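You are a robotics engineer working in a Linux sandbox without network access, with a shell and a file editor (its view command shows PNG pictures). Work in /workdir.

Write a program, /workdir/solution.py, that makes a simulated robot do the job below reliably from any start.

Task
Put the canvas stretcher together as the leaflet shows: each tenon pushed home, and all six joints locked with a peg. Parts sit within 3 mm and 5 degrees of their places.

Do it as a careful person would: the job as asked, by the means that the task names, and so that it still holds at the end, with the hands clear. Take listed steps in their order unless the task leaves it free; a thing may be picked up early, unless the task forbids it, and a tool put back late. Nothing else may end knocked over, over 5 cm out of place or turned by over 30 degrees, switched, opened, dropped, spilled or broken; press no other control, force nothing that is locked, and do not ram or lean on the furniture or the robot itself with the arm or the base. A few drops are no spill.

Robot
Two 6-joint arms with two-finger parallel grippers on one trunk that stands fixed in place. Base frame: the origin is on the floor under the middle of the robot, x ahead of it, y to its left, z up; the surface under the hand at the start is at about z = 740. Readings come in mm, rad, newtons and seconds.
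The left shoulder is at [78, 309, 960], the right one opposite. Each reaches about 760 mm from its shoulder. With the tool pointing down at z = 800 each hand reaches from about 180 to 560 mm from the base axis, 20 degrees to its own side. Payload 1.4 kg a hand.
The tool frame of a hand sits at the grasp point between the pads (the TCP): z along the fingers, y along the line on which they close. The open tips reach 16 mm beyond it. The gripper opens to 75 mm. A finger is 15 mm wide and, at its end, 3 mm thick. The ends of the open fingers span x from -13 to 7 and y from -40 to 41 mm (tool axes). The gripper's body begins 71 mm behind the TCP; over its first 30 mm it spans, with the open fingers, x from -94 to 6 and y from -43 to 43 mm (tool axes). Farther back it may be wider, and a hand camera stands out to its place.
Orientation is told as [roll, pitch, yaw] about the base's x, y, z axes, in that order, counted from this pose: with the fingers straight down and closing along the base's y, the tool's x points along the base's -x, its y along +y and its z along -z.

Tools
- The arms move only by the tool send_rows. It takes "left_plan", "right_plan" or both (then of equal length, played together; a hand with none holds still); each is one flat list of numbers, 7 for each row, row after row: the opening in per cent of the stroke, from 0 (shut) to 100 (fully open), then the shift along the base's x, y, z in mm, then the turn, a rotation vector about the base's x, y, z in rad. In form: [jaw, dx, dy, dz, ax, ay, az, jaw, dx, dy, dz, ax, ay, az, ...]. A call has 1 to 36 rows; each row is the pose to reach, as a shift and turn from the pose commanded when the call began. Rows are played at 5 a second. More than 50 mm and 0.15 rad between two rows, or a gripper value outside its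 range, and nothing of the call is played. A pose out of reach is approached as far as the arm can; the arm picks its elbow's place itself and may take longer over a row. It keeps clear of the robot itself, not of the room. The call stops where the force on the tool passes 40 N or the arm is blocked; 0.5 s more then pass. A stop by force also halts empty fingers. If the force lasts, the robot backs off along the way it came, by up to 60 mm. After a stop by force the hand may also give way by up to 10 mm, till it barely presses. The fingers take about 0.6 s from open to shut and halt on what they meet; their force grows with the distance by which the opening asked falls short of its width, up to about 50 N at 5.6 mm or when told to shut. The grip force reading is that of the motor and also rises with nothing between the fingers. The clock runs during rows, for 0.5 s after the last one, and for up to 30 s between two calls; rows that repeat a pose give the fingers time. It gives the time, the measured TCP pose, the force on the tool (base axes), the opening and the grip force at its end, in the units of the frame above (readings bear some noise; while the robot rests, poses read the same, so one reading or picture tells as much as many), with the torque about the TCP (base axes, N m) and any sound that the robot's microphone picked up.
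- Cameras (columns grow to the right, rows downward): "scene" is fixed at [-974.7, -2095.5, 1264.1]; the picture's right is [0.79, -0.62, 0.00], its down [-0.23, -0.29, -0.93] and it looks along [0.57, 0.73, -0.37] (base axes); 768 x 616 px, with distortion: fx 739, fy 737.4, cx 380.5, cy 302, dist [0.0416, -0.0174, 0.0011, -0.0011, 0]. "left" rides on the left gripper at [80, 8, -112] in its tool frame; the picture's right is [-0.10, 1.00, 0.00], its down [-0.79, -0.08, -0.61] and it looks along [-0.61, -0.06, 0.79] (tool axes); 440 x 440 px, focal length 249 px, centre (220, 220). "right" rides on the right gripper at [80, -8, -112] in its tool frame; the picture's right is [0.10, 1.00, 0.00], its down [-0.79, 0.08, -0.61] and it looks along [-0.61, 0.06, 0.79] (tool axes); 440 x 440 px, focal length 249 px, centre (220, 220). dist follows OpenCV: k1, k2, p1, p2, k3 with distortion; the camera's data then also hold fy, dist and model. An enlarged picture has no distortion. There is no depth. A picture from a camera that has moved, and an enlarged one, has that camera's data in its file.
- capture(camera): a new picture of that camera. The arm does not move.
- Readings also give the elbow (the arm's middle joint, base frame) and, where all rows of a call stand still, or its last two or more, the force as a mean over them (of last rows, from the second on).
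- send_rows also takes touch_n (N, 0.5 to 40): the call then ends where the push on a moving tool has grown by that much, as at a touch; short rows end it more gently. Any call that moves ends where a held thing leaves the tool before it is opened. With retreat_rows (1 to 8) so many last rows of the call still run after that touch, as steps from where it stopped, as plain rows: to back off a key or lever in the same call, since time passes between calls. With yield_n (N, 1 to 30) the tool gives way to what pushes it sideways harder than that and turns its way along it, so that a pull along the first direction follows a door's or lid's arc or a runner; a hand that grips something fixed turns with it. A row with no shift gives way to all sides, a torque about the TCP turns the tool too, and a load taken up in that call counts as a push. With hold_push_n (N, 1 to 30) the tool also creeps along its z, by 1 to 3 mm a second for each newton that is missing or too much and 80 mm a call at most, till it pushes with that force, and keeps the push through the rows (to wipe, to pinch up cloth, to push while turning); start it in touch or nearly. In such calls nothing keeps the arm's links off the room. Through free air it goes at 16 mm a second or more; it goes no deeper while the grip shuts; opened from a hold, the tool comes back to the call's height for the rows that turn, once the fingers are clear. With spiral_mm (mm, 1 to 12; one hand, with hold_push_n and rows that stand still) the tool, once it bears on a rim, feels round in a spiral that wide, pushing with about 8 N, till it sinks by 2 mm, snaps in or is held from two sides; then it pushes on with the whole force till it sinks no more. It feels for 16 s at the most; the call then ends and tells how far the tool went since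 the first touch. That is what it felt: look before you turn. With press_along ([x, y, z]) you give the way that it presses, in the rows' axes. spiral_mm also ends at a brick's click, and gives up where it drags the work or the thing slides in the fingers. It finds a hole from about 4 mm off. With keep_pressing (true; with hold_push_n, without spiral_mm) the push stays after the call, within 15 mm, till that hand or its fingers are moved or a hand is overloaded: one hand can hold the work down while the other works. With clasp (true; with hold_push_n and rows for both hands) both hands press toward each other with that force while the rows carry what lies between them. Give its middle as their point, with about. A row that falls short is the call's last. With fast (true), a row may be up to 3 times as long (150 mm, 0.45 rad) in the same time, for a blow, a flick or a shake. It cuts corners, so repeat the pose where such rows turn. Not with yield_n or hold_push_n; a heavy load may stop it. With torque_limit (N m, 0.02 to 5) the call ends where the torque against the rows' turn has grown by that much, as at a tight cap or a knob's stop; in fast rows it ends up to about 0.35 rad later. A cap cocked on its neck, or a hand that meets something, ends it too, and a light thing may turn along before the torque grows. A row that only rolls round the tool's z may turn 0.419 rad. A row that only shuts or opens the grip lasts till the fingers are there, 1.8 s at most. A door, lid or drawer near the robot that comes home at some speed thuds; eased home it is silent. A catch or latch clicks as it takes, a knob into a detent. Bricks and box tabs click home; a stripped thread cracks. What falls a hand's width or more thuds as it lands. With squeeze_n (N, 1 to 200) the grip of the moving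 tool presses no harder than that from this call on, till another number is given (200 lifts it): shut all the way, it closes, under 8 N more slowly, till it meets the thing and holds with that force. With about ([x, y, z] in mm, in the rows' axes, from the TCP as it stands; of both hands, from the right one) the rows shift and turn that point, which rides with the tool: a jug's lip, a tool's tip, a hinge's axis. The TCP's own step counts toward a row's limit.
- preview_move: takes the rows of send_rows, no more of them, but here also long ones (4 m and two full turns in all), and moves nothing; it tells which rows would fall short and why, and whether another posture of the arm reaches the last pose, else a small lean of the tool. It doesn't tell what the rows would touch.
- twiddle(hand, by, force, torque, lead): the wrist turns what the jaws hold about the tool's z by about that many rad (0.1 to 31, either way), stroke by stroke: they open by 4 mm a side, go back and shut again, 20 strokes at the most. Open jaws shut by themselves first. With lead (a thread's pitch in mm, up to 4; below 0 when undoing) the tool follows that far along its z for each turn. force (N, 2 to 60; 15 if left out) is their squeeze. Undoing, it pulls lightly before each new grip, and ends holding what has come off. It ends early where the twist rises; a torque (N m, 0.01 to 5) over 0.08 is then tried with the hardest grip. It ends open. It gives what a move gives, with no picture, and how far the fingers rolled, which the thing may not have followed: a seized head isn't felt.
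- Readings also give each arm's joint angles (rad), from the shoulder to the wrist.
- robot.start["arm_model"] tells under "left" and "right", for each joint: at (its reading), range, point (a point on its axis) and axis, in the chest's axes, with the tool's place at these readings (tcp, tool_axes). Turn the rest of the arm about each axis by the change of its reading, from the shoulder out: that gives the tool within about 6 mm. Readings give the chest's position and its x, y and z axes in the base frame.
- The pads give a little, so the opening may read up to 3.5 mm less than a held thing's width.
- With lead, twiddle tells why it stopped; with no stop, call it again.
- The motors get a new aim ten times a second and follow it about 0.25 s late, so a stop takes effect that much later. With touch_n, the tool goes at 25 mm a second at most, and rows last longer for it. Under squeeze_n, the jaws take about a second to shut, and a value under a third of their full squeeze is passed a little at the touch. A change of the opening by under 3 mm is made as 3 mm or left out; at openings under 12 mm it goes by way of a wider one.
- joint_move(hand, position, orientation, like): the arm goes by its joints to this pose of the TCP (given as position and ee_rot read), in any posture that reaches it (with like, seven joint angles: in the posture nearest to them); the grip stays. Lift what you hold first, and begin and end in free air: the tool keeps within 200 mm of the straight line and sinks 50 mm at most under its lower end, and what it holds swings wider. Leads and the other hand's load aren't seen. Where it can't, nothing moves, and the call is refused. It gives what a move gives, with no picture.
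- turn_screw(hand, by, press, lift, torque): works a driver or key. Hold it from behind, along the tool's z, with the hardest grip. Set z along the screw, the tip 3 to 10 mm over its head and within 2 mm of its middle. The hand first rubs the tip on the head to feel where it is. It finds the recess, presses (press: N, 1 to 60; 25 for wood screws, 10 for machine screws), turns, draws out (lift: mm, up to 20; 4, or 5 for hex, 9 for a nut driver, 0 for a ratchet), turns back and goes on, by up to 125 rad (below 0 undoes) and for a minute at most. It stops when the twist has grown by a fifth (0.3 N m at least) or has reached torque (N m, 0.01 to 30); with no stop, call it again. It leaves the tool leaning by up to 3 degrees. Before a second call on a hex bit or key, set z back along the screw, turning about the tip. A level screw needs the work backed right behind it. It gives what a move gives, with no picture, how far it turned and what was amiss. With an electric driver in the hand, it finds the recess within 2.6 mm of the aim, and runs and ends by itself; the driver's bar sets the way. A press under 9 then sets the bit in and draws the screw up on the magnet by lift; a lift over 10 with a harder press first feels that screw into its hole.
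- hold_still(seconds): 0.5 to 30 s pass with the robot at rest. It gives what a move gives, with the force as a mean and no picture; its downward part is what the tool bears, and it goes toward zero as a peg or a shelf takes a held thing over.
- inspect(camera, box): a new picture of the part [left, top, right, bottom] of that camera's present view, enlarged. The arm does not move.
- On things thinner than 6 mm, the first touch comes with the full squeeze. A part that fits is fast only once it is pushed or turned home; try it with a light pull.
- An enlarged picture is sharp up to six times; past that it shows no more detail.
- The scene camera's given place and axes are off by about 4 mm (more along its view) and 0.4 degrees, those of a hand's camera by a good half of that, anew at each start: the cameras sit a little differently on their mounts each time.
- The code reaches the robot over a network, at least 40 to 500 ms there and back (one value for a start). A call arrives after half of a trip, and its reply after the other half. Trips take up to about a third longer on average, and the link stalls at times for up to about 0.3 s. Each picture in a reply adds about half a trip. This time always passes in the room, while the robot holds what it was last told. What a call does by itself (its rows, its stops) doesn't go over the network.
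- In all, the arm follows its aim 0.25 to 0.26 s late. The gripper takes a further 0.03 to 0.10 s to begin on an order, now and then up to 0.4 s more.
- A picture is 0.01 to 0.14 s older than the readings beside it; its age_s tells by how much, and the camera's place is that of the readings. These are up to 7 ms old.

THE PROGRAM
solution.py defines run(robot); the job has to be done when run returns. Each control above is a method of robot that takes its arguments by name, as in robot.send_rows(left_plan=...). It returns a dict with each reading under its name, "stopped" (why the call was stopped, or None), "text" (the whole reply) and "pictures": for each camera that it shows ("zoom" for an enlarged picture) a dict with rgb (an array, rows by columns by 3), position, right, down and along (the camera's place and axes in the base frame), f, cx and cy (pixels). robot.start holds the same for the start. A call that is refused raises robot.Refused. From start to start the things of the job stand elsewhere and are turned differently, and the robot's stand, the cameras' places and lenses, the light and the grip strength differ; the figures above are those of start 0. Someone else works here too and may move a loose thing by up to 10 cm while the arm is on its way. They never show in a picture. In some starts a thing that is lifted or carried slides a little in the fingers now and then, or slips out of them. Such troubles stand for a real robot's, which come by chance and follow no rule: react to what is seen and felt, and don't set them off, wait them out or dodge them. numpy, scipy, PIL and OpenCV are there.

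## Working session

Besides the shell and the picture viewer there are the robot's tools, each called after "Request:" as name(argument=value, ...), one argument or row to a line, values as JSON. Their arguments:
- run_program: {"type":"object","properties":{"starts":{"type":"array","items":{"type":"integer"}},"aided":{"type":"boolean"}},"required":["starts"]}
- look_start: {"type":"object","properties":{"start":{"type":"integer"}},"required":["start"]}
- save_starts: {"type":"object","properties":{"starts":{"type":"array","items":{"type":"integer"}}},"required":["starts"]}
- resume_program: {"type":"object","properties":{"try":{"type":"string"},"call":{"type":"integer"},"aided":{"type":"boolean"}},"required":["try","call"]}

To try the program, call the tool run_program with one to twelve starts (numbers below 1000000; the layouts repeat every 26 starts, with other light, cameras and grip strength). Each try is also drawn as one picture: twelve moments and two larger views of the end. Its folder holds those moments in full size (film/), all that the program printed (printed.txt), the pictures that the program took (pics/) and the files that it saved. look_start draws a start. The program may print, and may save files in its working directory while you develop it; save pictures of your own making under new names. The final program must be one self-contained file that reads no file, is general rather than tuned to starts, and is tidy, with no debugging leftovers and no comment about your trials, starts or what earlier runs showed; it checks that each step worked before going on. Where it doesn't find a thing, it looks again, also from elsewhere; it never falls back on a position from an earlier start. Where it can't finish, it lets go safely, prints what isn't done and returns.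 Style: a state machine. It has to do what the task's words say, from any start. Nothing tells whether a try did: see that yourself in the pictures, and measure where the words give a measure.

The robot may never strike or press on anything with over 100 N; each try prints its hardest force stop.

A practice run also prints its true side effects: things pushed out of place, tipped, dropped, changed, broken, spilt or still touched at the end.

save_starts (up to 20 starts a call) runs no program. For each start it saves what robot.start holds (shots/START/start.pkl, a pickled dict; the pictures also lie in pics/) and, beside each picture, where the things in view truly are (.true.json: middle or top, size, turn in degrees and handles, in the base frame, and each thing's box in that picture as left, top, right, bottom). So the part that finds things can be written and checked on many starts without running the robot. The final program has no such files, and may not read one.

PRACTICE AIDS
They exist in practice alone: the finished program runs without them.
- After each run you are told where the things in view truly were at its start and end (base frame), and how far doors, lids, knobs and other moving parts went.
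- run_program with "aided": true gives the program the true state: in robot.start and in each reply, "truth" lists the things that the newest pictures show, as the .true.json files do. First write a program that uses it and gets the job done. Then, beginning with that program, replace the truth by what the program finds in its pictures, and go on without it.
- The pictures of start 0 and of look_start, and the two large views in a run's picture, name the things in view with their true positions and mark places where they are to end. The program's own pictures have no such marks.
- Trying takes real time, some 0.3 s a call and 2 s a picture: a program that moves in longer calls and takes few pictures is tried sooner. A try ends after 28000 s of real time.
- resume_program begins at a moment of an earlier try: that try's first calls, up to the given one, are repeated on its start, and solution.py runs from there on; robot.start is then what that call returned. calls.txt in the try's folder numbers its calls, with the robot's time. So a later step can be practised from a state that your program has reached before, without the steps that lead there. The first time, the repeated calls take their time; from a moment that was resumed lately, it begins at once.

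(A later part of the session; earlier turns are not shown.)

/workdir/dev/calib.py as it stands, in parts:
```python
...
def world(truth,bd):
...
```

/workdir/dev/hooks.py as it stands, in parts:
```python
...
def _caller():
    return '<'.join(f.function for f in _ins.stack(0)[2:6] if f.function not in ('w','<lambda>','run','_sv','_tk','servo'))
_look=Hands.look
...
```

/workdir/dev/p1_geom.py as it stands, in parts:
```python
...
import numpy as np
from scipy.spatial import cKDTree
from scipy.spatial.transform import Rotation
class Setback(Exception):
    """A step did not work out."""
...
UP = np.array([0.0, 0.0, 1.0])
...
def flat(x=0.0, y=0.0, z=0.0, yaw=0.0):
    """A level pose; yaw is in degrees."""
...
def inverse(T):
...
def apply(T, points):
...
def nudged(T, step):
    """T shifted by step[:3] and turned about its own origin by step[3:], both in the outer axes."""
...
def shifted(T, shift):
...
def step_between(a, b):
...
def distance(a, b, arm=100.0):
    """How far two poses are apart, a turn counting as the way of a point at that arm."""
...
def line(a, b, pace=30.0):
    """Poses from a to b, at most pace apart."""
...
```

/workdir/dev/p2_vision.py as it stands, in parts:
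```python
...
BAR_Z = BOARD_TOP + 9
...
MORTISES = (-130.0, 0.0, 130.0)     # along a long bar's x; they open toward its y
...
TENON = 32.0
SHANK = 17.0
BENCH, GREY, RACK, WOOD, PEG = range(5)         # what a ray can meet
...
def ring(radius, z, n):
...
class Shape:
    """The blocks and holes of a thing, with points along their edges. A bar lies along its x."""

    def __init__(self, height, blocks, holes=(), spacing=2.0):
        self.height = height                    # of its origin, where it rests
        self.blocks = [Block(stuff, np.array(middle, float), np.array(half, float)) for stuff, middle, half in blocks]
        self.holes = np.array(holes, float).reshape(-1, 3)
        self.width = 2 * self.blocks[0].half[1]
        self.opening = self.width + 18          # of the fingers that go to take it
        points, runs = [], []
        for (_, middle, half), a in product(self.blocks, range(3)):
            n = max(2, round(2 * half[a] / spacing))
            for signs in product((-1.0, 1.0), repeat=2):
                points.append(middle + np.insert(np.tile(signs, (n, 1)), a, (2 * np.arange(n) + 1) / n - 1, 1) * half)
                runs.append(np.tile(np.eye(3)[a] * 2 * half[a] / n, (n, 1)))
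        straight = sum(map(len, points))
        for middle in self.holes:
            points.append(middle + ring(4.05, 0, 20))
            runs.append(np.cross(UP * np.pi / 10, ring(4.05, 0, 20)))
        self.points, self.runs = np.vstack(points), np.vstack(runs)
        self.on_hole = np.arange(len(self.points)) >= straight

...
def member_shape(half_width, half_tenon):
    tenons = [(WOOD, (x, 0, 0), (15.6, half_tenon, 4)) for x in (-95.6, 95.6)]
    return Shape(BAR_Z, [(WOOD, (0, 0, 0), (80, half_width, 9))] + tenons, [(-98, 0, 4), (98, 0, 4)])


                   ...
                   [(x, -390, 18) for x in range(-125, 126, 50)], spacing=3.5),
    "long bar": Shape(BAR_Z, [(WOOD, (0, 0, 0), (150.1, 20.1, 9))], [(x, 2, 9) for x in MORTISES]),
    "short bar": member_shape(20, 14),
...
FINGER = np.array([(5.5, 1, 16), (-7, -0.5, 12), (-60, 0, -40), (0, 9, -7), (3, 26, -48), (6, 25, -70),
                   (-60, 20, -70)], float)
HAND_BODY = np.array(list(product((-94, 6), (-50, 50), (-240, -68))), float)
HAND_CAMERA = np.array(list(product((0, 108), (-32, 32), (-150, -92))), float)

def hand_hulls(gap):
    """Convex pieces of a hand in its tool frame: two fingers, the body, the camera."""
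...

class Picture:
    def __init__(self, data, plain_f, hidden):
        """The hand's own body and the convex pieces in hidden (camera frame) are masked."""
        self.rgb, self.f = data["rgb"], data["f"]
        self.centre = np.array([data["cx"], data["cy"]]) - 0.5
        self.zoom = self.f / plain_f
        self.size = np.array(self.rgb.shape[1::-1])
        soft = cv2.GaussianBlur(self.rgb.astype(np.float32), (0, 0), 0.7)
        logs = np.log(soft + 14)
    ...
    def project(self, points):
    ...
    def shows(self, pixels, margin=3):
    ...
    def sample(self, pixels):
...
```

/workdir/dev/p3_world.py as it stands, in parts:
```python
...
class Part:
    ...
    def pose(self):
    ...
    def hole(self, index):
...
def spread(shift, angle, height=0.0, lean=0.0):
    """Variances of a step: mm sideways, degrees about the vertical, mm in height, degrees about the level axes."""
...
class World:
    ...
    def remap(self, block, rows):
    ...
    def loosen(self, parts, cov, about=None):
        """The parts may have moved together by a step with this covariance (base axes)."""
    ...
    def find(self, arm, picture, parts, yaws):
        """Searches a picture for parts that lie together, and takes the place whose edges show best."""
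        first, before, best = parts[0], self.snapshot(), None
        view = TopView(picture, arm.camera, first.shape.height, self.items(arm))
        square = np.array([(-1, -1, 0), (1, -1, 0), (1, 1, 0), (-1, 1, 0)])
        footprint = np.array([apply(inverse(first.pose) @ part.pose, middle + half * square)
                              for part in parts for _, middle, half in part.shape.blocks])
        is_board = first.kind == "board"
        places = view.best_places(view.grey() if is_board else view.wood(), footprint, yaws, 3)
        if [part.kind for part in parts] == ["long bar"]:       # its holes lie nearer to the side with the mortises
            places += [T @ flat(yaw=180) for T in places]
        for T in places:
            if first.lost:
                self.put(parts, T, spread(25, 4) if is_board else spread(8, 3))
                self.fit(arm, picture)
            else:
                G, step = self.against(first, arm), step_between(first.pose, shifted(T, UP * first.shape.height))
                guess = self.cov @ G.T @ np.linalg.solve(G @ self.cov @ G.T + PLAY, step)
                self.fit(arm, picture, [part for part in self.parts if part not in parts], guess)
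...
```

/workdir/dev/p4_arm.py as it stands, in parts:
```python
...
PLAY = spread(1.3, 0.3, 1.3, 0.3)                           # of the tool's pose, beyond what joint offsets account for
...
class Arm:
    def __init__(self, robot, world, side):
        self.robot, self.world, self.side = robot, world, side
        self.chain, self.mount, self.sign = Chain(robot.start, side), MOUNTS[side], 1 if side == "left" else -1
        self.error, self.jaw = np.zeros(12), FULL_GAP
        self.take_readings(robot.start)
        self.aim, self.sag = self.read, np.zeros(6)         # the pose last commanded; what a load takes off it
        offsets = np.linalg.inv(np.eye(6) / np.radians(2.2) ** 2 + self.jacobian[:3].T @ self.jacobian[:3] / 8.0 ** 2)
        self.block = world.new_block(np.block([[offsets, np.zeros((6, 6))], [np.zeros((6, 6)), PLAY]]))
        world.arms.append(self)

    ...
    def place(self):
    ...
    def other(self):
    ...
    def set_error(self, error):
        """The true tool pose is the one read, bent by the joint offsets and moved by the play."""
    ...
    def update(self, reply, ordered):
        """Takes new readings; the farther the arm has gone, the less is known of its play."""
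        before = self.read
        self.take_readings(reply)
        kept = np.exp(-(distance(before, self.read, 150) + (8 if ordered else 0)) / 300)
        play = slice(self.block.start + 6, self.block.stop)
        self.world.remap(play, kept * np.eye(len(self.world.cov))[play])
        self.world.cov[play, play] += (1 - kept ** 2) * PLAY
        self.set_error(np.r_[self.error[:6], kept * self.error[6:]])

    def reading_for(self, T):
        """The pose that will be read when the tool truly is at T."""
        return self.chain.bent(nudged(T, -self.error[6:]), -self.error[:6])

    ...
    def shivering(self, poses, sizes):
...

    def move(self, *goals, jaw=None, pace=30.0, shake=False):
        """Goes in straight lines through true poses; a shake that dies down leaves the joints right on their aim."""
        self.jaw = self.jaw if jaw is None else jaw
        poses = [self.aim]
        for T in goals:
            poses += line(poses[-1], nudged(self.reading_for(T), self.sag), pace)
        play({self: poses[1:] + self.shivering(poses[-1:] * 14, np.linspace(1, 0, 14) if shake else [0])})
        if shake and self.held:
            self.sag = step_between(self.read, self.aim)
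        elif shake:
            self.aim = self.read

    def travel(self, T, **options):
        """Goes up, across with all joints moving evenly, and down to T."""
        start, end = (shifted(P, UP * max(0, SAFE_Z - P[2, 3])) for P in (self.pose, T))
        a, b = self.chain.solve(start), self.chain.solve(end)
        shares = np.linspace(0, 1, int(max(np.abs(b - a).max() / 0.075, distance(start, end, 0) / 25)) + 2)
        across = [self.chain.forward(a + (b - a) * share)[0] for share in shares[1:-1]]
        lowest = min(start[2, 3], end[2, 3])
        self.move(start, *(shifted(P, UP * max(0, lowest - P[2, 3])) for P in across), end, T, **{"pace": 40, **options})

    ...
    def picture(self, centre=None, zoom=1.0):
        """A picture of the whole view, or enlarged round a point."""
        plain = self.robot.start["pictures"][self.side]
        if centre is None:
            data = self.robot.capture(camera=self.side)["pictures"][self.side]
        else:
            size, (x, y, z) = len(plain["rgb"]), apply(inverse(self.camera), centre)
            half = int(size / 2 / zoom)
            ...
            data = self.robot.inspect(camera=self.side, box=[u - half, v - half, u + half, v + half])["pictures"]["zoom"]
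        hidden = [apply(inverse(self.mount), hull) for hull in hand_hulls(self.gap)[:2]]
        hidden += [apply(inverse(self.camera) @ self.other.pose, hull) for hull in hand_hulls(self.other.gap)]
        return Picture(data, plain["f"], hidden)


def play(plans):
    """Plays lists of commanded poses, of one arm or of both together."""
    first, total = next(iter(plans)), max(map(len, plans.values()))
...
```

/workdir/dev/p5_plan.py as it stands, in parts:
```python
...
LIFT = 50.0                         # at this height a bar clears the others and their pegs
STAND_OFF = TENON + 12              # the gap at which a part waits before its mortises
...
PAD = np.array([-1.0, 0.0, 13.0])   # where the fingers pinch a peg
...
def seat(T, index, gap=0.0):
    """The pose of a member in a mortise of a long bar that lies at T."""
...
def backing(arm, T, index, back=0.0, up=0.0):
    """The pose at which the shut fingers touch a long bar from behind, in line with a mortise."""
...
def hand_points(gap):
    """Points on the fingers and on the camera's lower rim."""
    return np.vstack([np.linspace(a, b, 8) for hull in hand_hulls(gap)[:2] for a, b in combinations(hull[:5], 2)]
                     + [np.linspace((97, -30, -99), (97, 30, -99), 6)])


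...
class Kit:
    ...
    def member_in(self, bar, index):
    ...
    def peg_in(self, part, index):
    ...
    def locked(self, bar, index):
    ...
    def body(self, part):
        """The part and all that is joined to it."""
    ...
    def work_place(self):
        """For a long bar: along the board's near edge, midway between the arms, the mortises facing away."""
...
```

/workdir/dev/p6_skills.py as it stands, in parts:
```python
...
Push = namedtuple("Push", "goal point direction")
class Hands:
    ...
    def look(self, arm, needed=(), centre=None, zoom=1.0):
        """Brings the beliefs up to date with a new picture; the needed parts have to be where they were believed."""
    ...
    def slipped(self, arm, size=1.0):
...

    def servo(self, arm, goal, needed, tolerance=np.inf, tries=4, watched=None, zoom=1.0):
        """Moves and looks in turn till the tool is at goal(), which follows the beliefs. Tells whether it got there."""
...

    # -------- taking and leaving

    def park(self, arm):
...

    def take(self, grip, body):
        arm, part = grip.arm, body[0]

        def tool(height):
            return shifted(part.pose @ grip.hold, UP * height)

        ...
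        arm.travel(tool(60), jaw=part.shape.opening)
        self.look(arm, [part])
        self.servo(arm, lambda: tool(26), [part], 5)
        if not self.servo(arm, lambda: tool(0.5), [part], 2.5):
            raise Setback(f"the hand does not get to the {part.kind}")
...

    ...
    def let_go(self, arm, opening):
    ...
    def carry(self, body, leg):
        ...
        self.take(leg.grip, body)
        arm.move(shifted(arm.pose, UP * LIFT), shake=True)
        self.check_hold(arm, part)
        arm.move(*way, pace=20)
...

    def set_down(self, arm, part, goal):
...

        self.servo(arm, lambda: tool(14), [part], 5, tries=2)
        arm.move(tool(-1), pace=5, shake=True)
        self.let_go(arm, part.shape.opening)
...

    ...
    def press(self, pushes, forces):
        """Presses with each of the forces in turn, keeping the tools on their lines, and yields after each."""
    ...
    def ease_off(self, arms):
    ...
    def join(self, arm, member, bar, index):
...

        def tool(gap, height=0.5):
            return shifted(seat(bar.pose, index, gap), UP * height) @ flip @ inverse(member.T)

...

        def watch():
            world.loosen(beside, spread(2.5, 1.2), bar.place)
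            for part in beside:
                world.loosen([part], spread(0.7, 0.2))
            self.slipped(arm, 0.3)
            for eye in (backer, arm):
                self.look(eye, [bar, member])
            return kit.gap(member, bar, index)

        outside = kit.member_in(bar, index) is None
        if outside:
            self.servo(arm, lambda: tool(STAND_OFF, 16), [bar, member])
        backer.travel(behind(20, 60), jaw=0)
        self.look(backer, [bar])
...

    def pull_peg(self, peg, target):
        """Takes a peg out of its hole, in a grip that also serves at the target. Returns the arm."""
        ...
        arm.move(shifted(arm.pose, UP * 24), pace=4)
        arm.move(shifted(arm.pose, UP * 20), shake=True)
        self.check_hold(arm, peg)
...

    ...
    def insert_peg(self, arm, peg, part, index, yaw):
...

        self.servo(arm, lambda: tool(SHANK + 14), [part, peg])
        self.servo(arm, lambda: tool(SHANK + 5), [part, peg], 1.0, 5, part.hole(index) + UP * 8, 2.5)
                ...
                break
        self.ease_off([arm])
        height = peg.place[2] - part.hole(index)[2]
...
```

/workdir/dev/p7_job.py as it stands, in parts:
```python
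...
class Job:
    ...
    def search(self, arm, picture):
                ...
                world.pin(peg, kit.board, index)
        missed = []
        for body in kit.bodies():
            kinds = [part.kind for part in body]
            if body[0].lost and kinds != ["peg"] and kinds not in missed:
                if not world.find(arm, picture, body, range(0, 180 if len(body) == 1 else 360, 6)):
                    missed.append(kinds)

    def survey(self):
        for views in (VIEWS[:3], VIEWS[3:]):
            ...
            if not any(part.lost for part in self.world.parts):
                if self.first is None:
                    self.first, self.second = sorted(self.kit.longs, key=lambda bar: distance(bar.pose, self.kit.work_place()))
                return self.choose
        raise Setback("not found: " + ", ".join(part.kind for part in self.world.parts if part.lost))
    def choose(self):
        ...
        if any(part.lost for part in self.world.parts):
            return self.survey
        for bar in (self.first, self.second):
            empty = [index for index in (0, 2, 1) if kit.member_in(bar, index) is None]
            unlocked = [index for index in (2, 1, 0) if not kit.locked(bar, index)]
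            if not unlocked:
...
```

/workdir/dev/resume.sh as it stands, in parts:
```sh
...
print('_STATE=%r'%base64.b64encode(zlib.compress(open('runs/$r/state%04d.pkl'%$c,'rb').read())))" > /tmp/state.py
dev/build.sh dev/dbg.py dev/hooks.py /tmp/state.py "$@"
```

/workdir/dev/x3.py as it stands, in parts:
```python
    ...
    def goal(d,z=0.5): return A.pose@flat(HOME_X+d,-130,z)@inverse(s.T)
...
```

View /tmp/m.png

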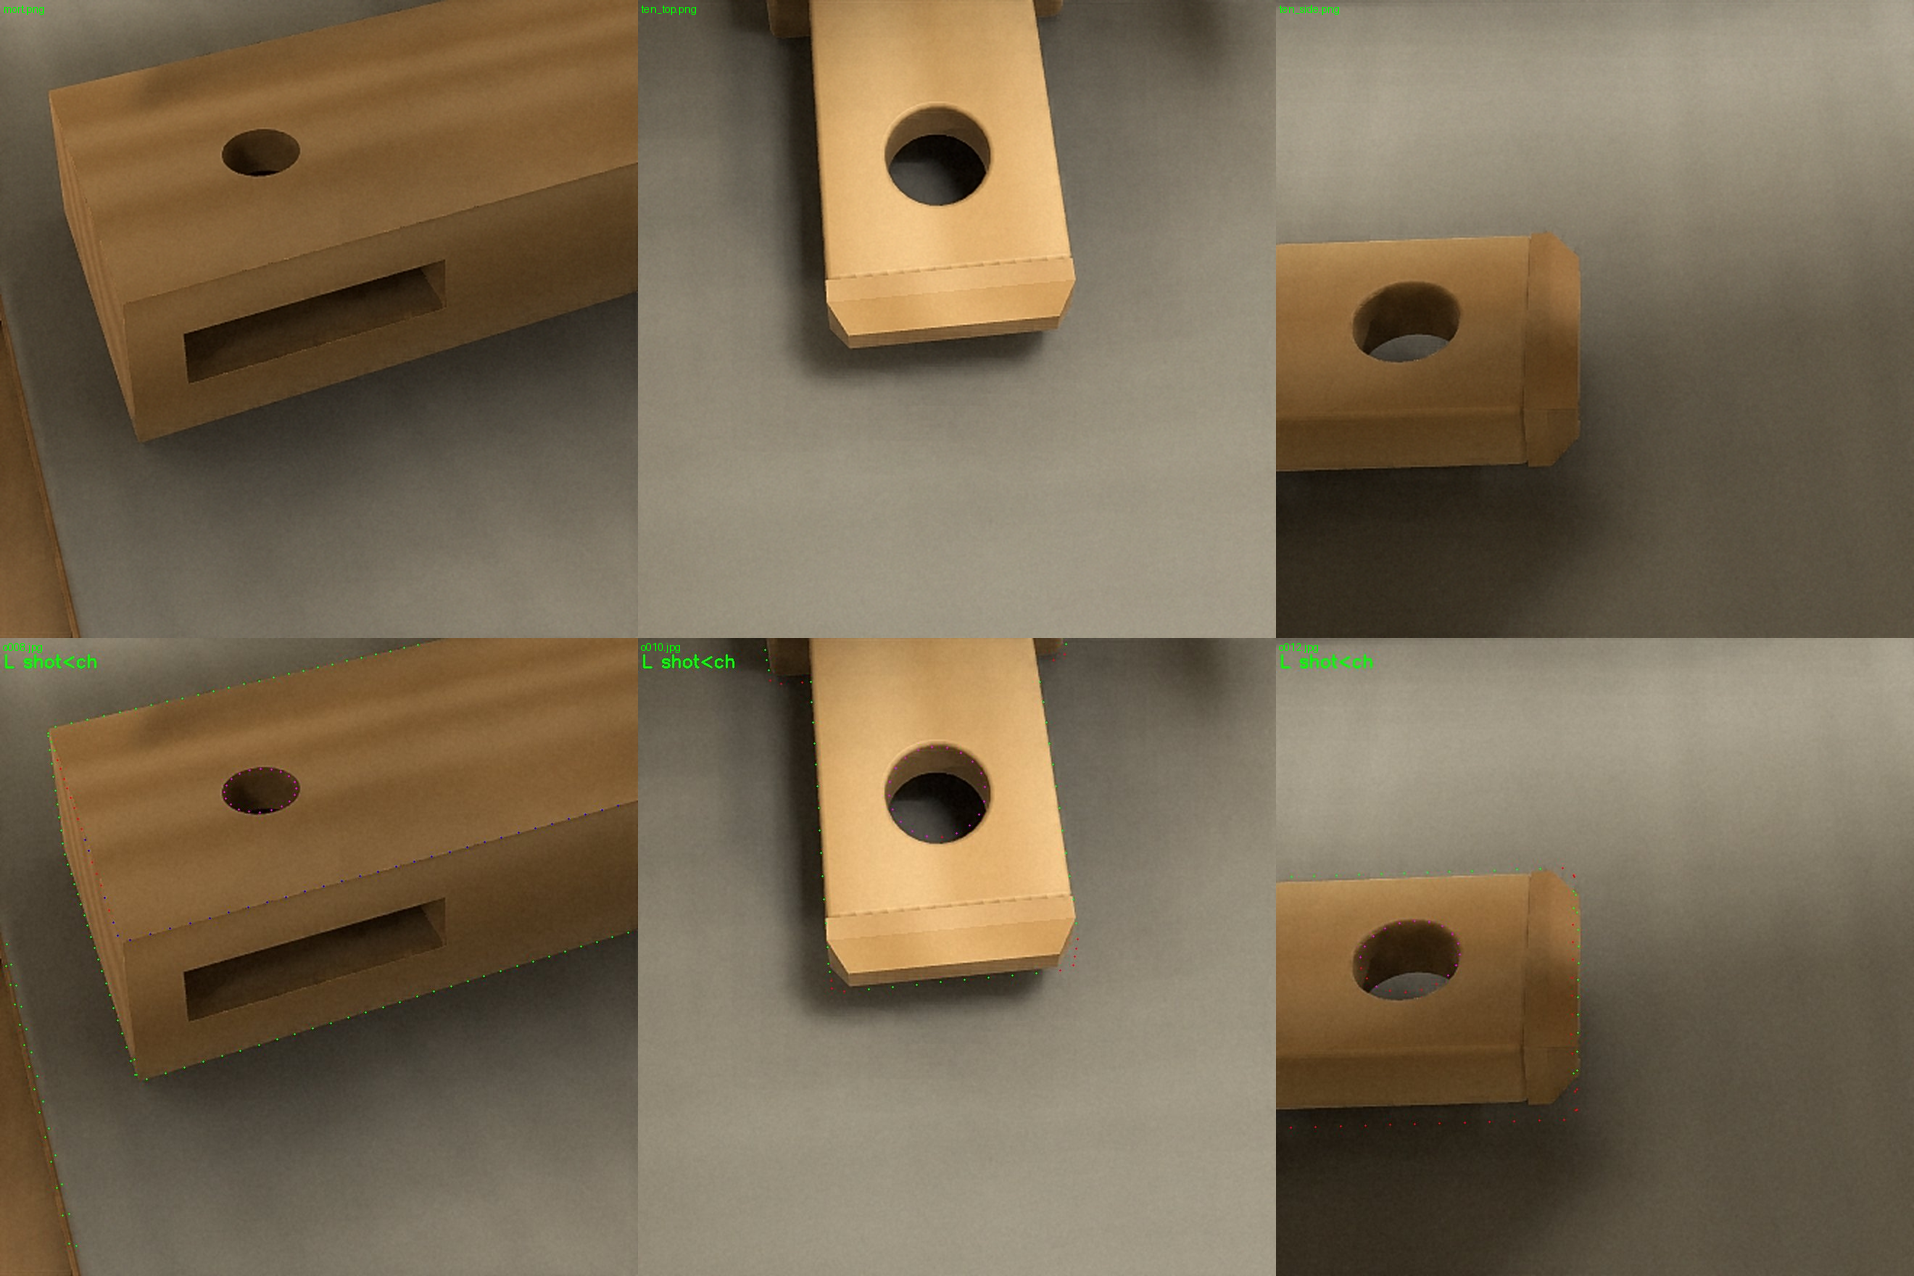

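```bash
cd /workdir; cat > /tmp/meas.py <<'EOF'
import pickle,numpy as np
np.set_printoptions(precision=2,suppress=True)
def bp(name,which,pts,axis,val,off=0):
    rgb,f,c,cam,B,br=pickle.load(open(f'/workdir/runs/021_start2/{name}.pkl','rb'))
    T=np.linalg.inv(B if which=='B' else br)@cam
    for u,v in pts:
        px=np.array([439.5-((u-off+.5)/1.45),439.5-((v+.5)/1.45)])
        d=T[:3,:3]@np.r_[(px-c)/f,1]; t=(val-T[axis,3])/d[axis]; print('  ',(u,v),T[:3,3]+t*d)
    print('cam',T[:3,3])
print('mortise'); bp('mort','B',[(184,334),(445,260),(445,307),(189,383),(125,303),(141,442)],1,20.1)
print('hole'); bp('mort','B',[(222,154),(300,151),(261,129),(261,176)],2,9)
for z in (3,4):
  print('top',z); bp('ten_top','br',[(826,280),(1073,257),(827,301),(1075,279),(884,157),(992,153),(938,101),(938,206)],2,z,638)
print('tip'); bp('ten_top','br',[(848,336),(1059,316)],2,1,638)
print('side'); bp('ten_side','br',[(1528,236),(1525,408),(1550,232),(1546,409),(1352,325),(1461,317)],2,4,1276)
EOF
python3 /tmp/meas.py
cat >> /tmp/meas.py <<'EOF'
print('side face'); 
for y in (-10,10): bp('ten_side','br',[(1525,408),(1527,465),(1546,409),(1551,466)],1,y,1276)
EOF
python3 /tmp/meas.py | tail -11
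```

```text
mortise
   (184, 334) [144.13  20.1    3.17]
   (445, 260) [115.61  20.1    3.13]
   (445, 307) [115.67  20.1   -3.14]
   (189, 383) [144.13  20.1   -3.19]
   (125, 303) [149.59  20.1    8.94]
   (141, 442) [149.67  20.1   -8.95]
cam [165.89 132.31 105.76]
hole
   (222, 154) [134.04   0.74   9.  ]
   (300, 151) [125.81   3.68   9.  ]
   (261, 129) [128.54  -2.08   9.  ]
   (261, 176) [131.24   6.29   9.  ]
cam [165.89 132.31 105.76]
top 3
   (826, 280) [107.55  -9.94   3.  ]
   (1073, 257) [107.59  10.2    3.  ]
   (827, 301) [109.26  -9.97   3.  ]
   (1075, 279) [109.41  10.09   3.  ]
   (884, 157) [97.5  -4.41  3.  ]
   (992, 153) [98.03  4.71  3.  ]
   (938, 101) [92.85  0.64  3.  ]
   (938, 206) [102.23  -0.31   3.  ]
cam [161.41  -6.6  146.86]
top 4
   (826, 280) [107.92  -9.92   4.  ]
   (1073, 257) [107.97  10.08   4.  ]
   (827, 301) [109.62  -9.95   4.  ]
   (1075, 279) [109.77   9.98   4.  ]
   (884, 157) [97.94 -4.43  4.  ]
   (992, 153) [98.47  4.63  4.  ]
   (938, 101) [93.33  0.59  4.  ]
   (938, 206) [102.64  -0.35   4.  ]
cam [161.41  -6.6  146.86]
tip
   (848, 336) [111.53  -8.51   1.  ]
   (1059, 316) [111.57   8.59   1.  ]
cam [161.41  -6.6  146.86]
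side
   (1528, 236) [107.31   9.33   4.  ]
   (1525, 408) [107.71 -10.08   4.  ]
   (1550, 232) [109.19   9.75   4.  ]
   (1546, 409) [109.31 -10.25   4.  ]
   (1352, 325) [93.37 -0.68  4.  ]
   (1461, 317) [102.18  -0.16   4.  ]
cam [ 117.8  -110.56  107.57]
side face
   (1525, 408) [107.7  -10.     3.91]
   (1527, 465) [107.47 -10.    -2.11]
   (1546, 409) [109.29 -10.     3.75]
   (1551, 466) [109.33 -10.    -2.29]
cam [ 117.8  -110.56  107.57]
   (1525, 408) [105.7  10.  -16.7]
   (1527, 465) [105.42  10.   -23.92]
   (1546, 409) [107.6  10.  -16.9]
   (1551, 466) [107.64  10.   -24.14]
cam [ 117.8  -110.56  107.57]
```

```bash
cd /workdir; python3 dev/mont.py 3 0.72 0 runs/020_start2/o{061,062,087,059,060,100}.jpg
```

```text
(no output)
```

View /tmp/m.png

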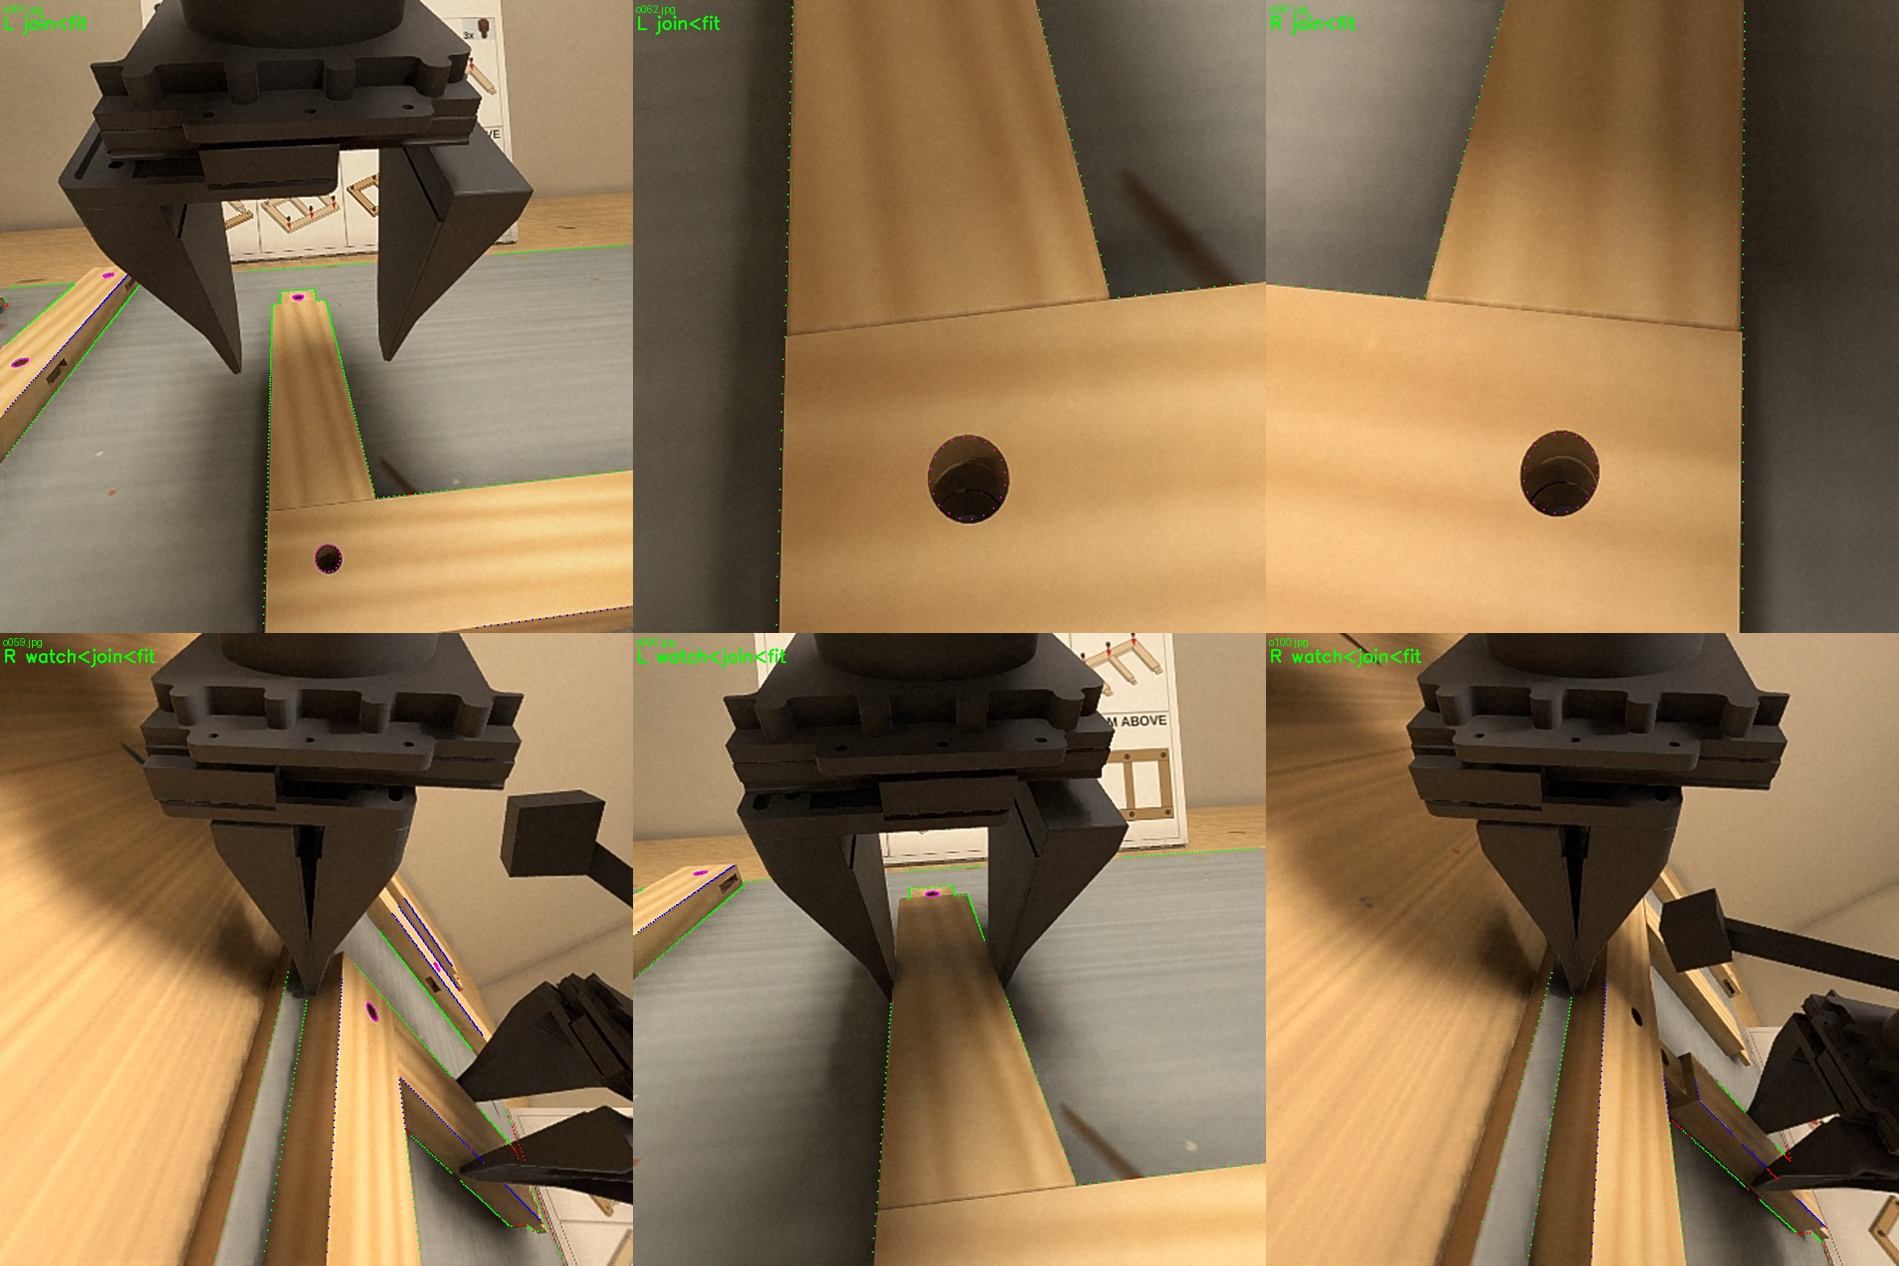

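```bash
cd /workdir; python3 - <<'EOF'
def sub(f,*pairs):
    s=open(f).read()
    for a,b in pairs:
        if isinstance(a,tuple):
            i=s.index(a[0]); j=s.index(a[1],i) if a[1] else len(s); s=s[:i]+b+s[j:]
        else:
            assert s.count(a)==1,(f,a,s.count(a)); s=s.replace(a,b)
    open(f,'w').write(s)
import inspect
open('dev/ed.py','w').write('''def sub(f,*pairs):
    f='/workdir/dev/'+f; s=open(f).read()
    for a,b in pairs:
        if isinstance(a,tuple):
            i=s.index(a[0]); j=s.index(a[1],i) if a[1] else len(s); s=s[:i]+b+s[j:]
        else:
            assert s.count(a)==1,(f,a,s.count(a)); s=s.replace(a,b)
    open(f,'w').write(s)
''')
EOF
cd dev; python3 - <<'EOF'
from ed import sub
sub('p2_vision.py',
("def __init__(self, height, blocks, holes=(), spacing=2.0):","def __init__(self, height, blocks, holes=(), bore=4.2, spacing=2.0):"),
("""            points.append(middle + ring(4.05, 0, 20))
            runs.append(np.cross(UP * np.pi / 10, ring(4.05, 0, 20)))""","""            points.append(middle + ring(bore, 0, 20))
            runs.append(np.cross(UP * np.pi / 10, ring(bore, 0, 20)))"""),
(("    tenons = [(WOOD","\n\nSHAPES"),"""    tenons = [(WOOD, (x, 0, 0), (14.9, half_tenon, 3)) for x in (-94.9, 94.9)]
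    tips = [(WOOD, (x, 0, 0), (1, half_tenon - 1, 1.7)) for x in (-110.8, 110.8)]
    return Shape(BAR_Z, [(WOOD, (0, 0, 0), (80, half_width, 9))] + tenons + tips, [(-97.9, 0, 3), (97.9, 0, 3)], 4.55)
"""),
("(150.1, 20.1, 9)","(149.9, 20.05, 9)"),
(("HAND_CAMERA =","class Picture"),'''CAMERA_BOX = np.array(list(product((-19, 19), (-19, 19), (-32, 2))), float)


def finger_hulls(gap):
    return [(FINGER + [0, gap / 2, 0]) * [1, sign, 1] for sign in (-1, 1)]


'''))
sub('p4_arm.py',
(("        kept = np.exp(","    def reading_for"),'''        self.unsettle(distance(before, self.read, 150) + (8 if ordered else 0))

    def unsettle(self, way):
        """The farther the arm has gone, the less is known of its errors."""
        kept, play = np.exp(-way / 300), slice(self.block.start + 6, self.block.stop)
        self.world.remap(play, kept * np.eye(len(self.world.cov))[play])
        self.world.cov[self.block, self.block] += block_diag(np.eye(6) * WANDER * way, (1 - kept ** 2) * PLAY)
        self.set_error(np.r_[self.error[:6], kept * self.error[6:]])

'''),
('''        """Takes new readings; the farther the arm has gone, the less is known of its play."""\n''',''),
("SWING =","WANDER = np.radians(0.07) ** 2 / 100                        # of the joint offsets, for each mm of way\nSWING ="),
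("np.block([[offsets, np.zeros((6, 6))], [np.zeros((6, 6)), PLAY]])","block_diag(offsets, PLAY)"),
(("    def move(self","    def travel"),'''    def aim_for(self, T):
        return nudged(self.reading_for(T), self.sag)

    def move(self, *goals, jaw=None, pace=30.0):
        """Goes in straight lines through true poses."""
        self.jaw = self.jaw if jaw is None else jaw
        play({self: self.rows_to(goals, pace) + [self.aim_for(goals[-1])]})

    def rows_to(self, goals, pace):
        poses = [self.aim]
        for T in goals:
            poses += line(poses[-1], self.aim_for(T), pace)
        return poses[1:]

    def settle(self, T, pace=30.0, trust=1.0):
        """Ends a move with a shake that dies down, which frees the joints from friction, and learns what is left over."""
        poses = self.rows_to([T], pace)
        play({self: poses + self.shivering(poses[-1:] * 14, np.linspace(1, 0, 14))})
        left_over = trust * step_between(nudged(self.read, self.sag), self.aim)
        if self.held:
            self.sag = self.sag + left_over
        else:
            self.aim = nudged(self.aim, -left_over)

    def creep(self, poses):
        """Follows true poses with a slight shiver, so that the tool keeps to them and yields to a guiding slope."""
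        aims = [self.aim_for(T) for T in poses]
        play({self: self.shivering(aims, [0.55] * len(aims)) + aims[-1:]})

'''),
(("        hidden = [apply(inverse(self.mount)","        return Picture"),'''        other = self.other
        camera = np.vstack([apply(other.mount, CAMERA_BOX), (0, 0, -150)])
        hidden = [apply(inverse(self.mount), hull) for hull in finger_hulls(self.gap)]
        hidden += [apply(inverse(self.camera) @ other.pose, hull) for hull in finger_hulls(other.gap) + [HAND_BODY, camera]]
'''))
sub('p1_geom.py',("from scipy.spatial import","from scipy.linalg import block_diag\nfrom scipy.spatial import"))
sub('p5_plan.py',("hand_hulls(gap)[:2]","finger_hulls(gap)"))
sub('p3_world.py',
(('        if [part.kind for part in parts] == ["long bar"]:',"            places +="),'        if first.kind == "long bar":            # its holes lie nearer to the side with the mortises\n'))
sub('p6_skills.py',
(("    def servo(","    # -------- taking"),'''    def servo(self, arm, goal, watch, tolerance=np.inf, tries=4):
        """Moves and watches in turn till the tool is at goal(), which follows the beliefs. Tells whether it got there."""
        for attempt in range(tries):
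            arm.settle(goal(), trust=0.5 if attempt else 0.9)
            watch()
            miss = step_between(arm.pose, goal())
            if np.linalg.norm(miss[:3] * [1, 1, 0.6]) + 60 * np.linalg.norm(miss[3:]) < tolerance:
                return True
        return False

    def measure_seam(self, arm, bar, index):
        """Looks closely at a joint and takes the member's gap from the width of the dark line at its shoulder."""
        member = self.kit.member_in(bar, index)
        picture = self.look(arm, [bar, member], bar.hole(index) + 14 * bar.pose[:3, 1], 3)
        ys, xs = np.arange(17, 28, 0.1), MORTISES[index] + np.linspace(-9, 9, 40)
        grid = np.stack(np.broadcast_arrays(xs[:, None], ys[None], 9.0), -1)
        pixels = picture.project(apply(inverse(arm.camera) @ bar.pose, grid))
        if picture.shows(pixels).all():
            brightness = picture.sample(pixels)[..., 2].mean(0)
            slope = brightness[4:] - brightness[:-4]
            fall = slope[:45].argmin()
            rise = fall + slope[fall:].argmax()
            gap = max(0.0, (rise - fall) * 0.1 - 0.5)
            print("      seam", ys[fall + 2].round(1), gap, slope[[fall, rise]], "believed %.1f" % self.kit.gap(member, bar, index))
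            if min(-slope[fall], slope[rise]) > 0.02:
                member.T = shifted(member.T, (gap - self.kit.gap(member, bar, index)) * bar.pose[:3, 1])

'''),
("""        arm, part = grip.arm, body[0]

        def tool(height):""","""        arm, part = grip.arm, body[0]
        watch = partial(self.look, arm, [part])

        def tool(height):"""),
("""        self.look(arm, [part])
        self.servo(arm, lambda: tool(26), [part], 5)
        if not self.servo(arm, lambda: tool(0.5), [part], 2.5):""","""        watch()
        self.servo(arm, lambda: tool(26), watch, 5)
        if not self.servo(arm, lambda: tool(0.5), watch, 2.5):"""),
("        arm.move(shifted(arm.pose, UP * LIFT), shake=True)\n","        arm.settle(shifted(arm.pose, UP * LIFT))\n"),
("""lambda: tool(14), [part], 5, tries=2)
        arm.move(tool(-1), pace=5, shake=True)""","""lambda: tool(14), partial(self.look, arm, [part]), 5, tries=2)
        arm.creep([tool(height) for height in np.linspace(12, -2, 8)])"""),
("            play(plans)\n            yield force","                arm.unsettle(100)\n            play(plans)\n            yield force"),
(("        def tool(gap, height=0.5):","    def pull_peg"),'''        def tool(gap, height=0.0, aside=0.0):
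            return seat(bar.pose, index, gap) @ flat(0, aside, height) @ flip @ inverse(member.T)

        def behind(back, up=0):
            return backing(backer, bar.pose, index, back, up)

        def watch(pushed=0.2):
            world.loosen(beside, spread(2.5 * pushed, 1.2 * pushed), bar.place)
            for part in beside:
                world.loosen([part], spread(0.7 * pushed, 0.2 * pushed))
            self.slipped(arm, 0.3)
            for eye in (backer, arm):
                self.look(eye, [bar, member])
            return kit.gap(member, bar, index)

        if kit.member_in(bar, index) is None:
            self.servo(arm, lambda: tool(STAND_OFF, 16), partial(self.look, arm, [bar, member]))
        backer.travel(behind(20, 60), jaw=0)
        self.look(backer, [bar])
        for back, up in ((20, 22), (12, 1)):
            self.servo(backer, lambda: behind(back, up), partial(self.look, backer, [bar]), 4, tries=2)
        backer.creep([behind(back) for back in np.linspace(10, 0, 8)])
        watch(1)
        for wiggle in (0, 1.5, 3, 3, 4.5, 4.5):
            if kit.gap(member, bar, index) < TENON - 5:
                break
            self.servo(arm, lambda: tool(TENON + 7, 2), watch, 1.6, tries=3)
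            gaps = np.linspace(TENON + 5, TENON - 11, 30 if wiggle else 12)
            arm.creep([tool(gap, 0, wiggle * np.sin((TENON - gap) * 1.1) * (gap < TENON)) for gap in gaps])
            watch(1)
        if kit.gap(member, bar, index) > TENON - 5:
            raise Setback(f"the {member.kind} does not go into its mortise")
        arm.creep([tool(gap) for gap in np.linspace(kit.gap(member, bar, index), 1, 12)])
        watch(1)
        toward = bar.pose[:3, 1]
        pushes = {arm: Push(tool(0), (-3, 0, 6), -toward), backer: Push(behind(0), (-1, 0, 15), toward)}
        for force in self.press(pushes, (2, 4, 6, 8)):
            if watch(1) < 0.5 and force > 3:
                break
        self.ease_off(pushes)
        backer.move(behind(8), behind(20, 60))
        self.let_go(arm, member.shape.opening)
        self.park(backer)
        arm.move(shifted(arm.pose, UP * 50 - toward * 45))
        self.look(arm, [bar, member])
        self.measure_seam(arm, bar, index)

'''),
("        arm.move(shifted(arm.pose, UP * 20), shake=True)","        arm.settle(shifted(arm.pose, UP * 20))"),
(("        self.servo(arm, lambda: tool(SHANK + 14)","        self.ease_off([arm])"),'''        def watch():
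            self.slipped(arm, 0.1)
            self.look(arm, [part, peg], part.hole(index) + UP * 8, 2.5)
            return peg.place[2] - part.hole(index)[2]

        self.servo(arm, lambda: tool(SHANK + 16), partial(self.look, arm, [part, peg]))
        self.servo(arm, lambda: tool(SHANK + 6), watch, 1.2, tries=4)
        arm.creep([tool(height) for height in np.linspace(SHANK + 5, 4, 14)])
        watch()
        for _ in self.press({arm: Push(tool(0), PAD, -UP)}, (4, 8, 12, 17, 22)):
            if watch() < 0.5:
                break
'''))
sub('p7_job.py',
(("        missed = []","    def survey"),'''        missed = []
        for part in kit.longs + kit.members:
            pegs = [peg for peg in kit.body(part) if part in kit.longs and peg in [kit.peg_in(part, i) for i in range(3)]]
            if part.lost and (part.kind, len(pegs)) not in missed:
                if not world.find(arm, picture, [part] + pegs, range(0, 180, 6)):
                    missed.append((part.kind, len(pegs)))

'''),
(("                if self.first is None:","                return self.choose"),""),
("""            return self.survey
        for bar in""","""            return self.survey
        self.first, self.second = sorted(kit.longs, key=lambda bar: (
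            -sum(kit.locked(bar, i) + (kit.member_in(bar, i) is not None) for i in range(3)), distance(bar.pose, kit.work_place())))
        for bar in"""))
s=open('hooks.py').read()
s=s.replace("'_sv','_tk','servo')","'_sv','_tk','servo','_l')")
open('hooks.py','w').write(s)
EOF
cd ..; dev/build.sh dev/dbg.py dev/hooks.py; grep -n "shake=" solution.py
```

```text
(no output)
```

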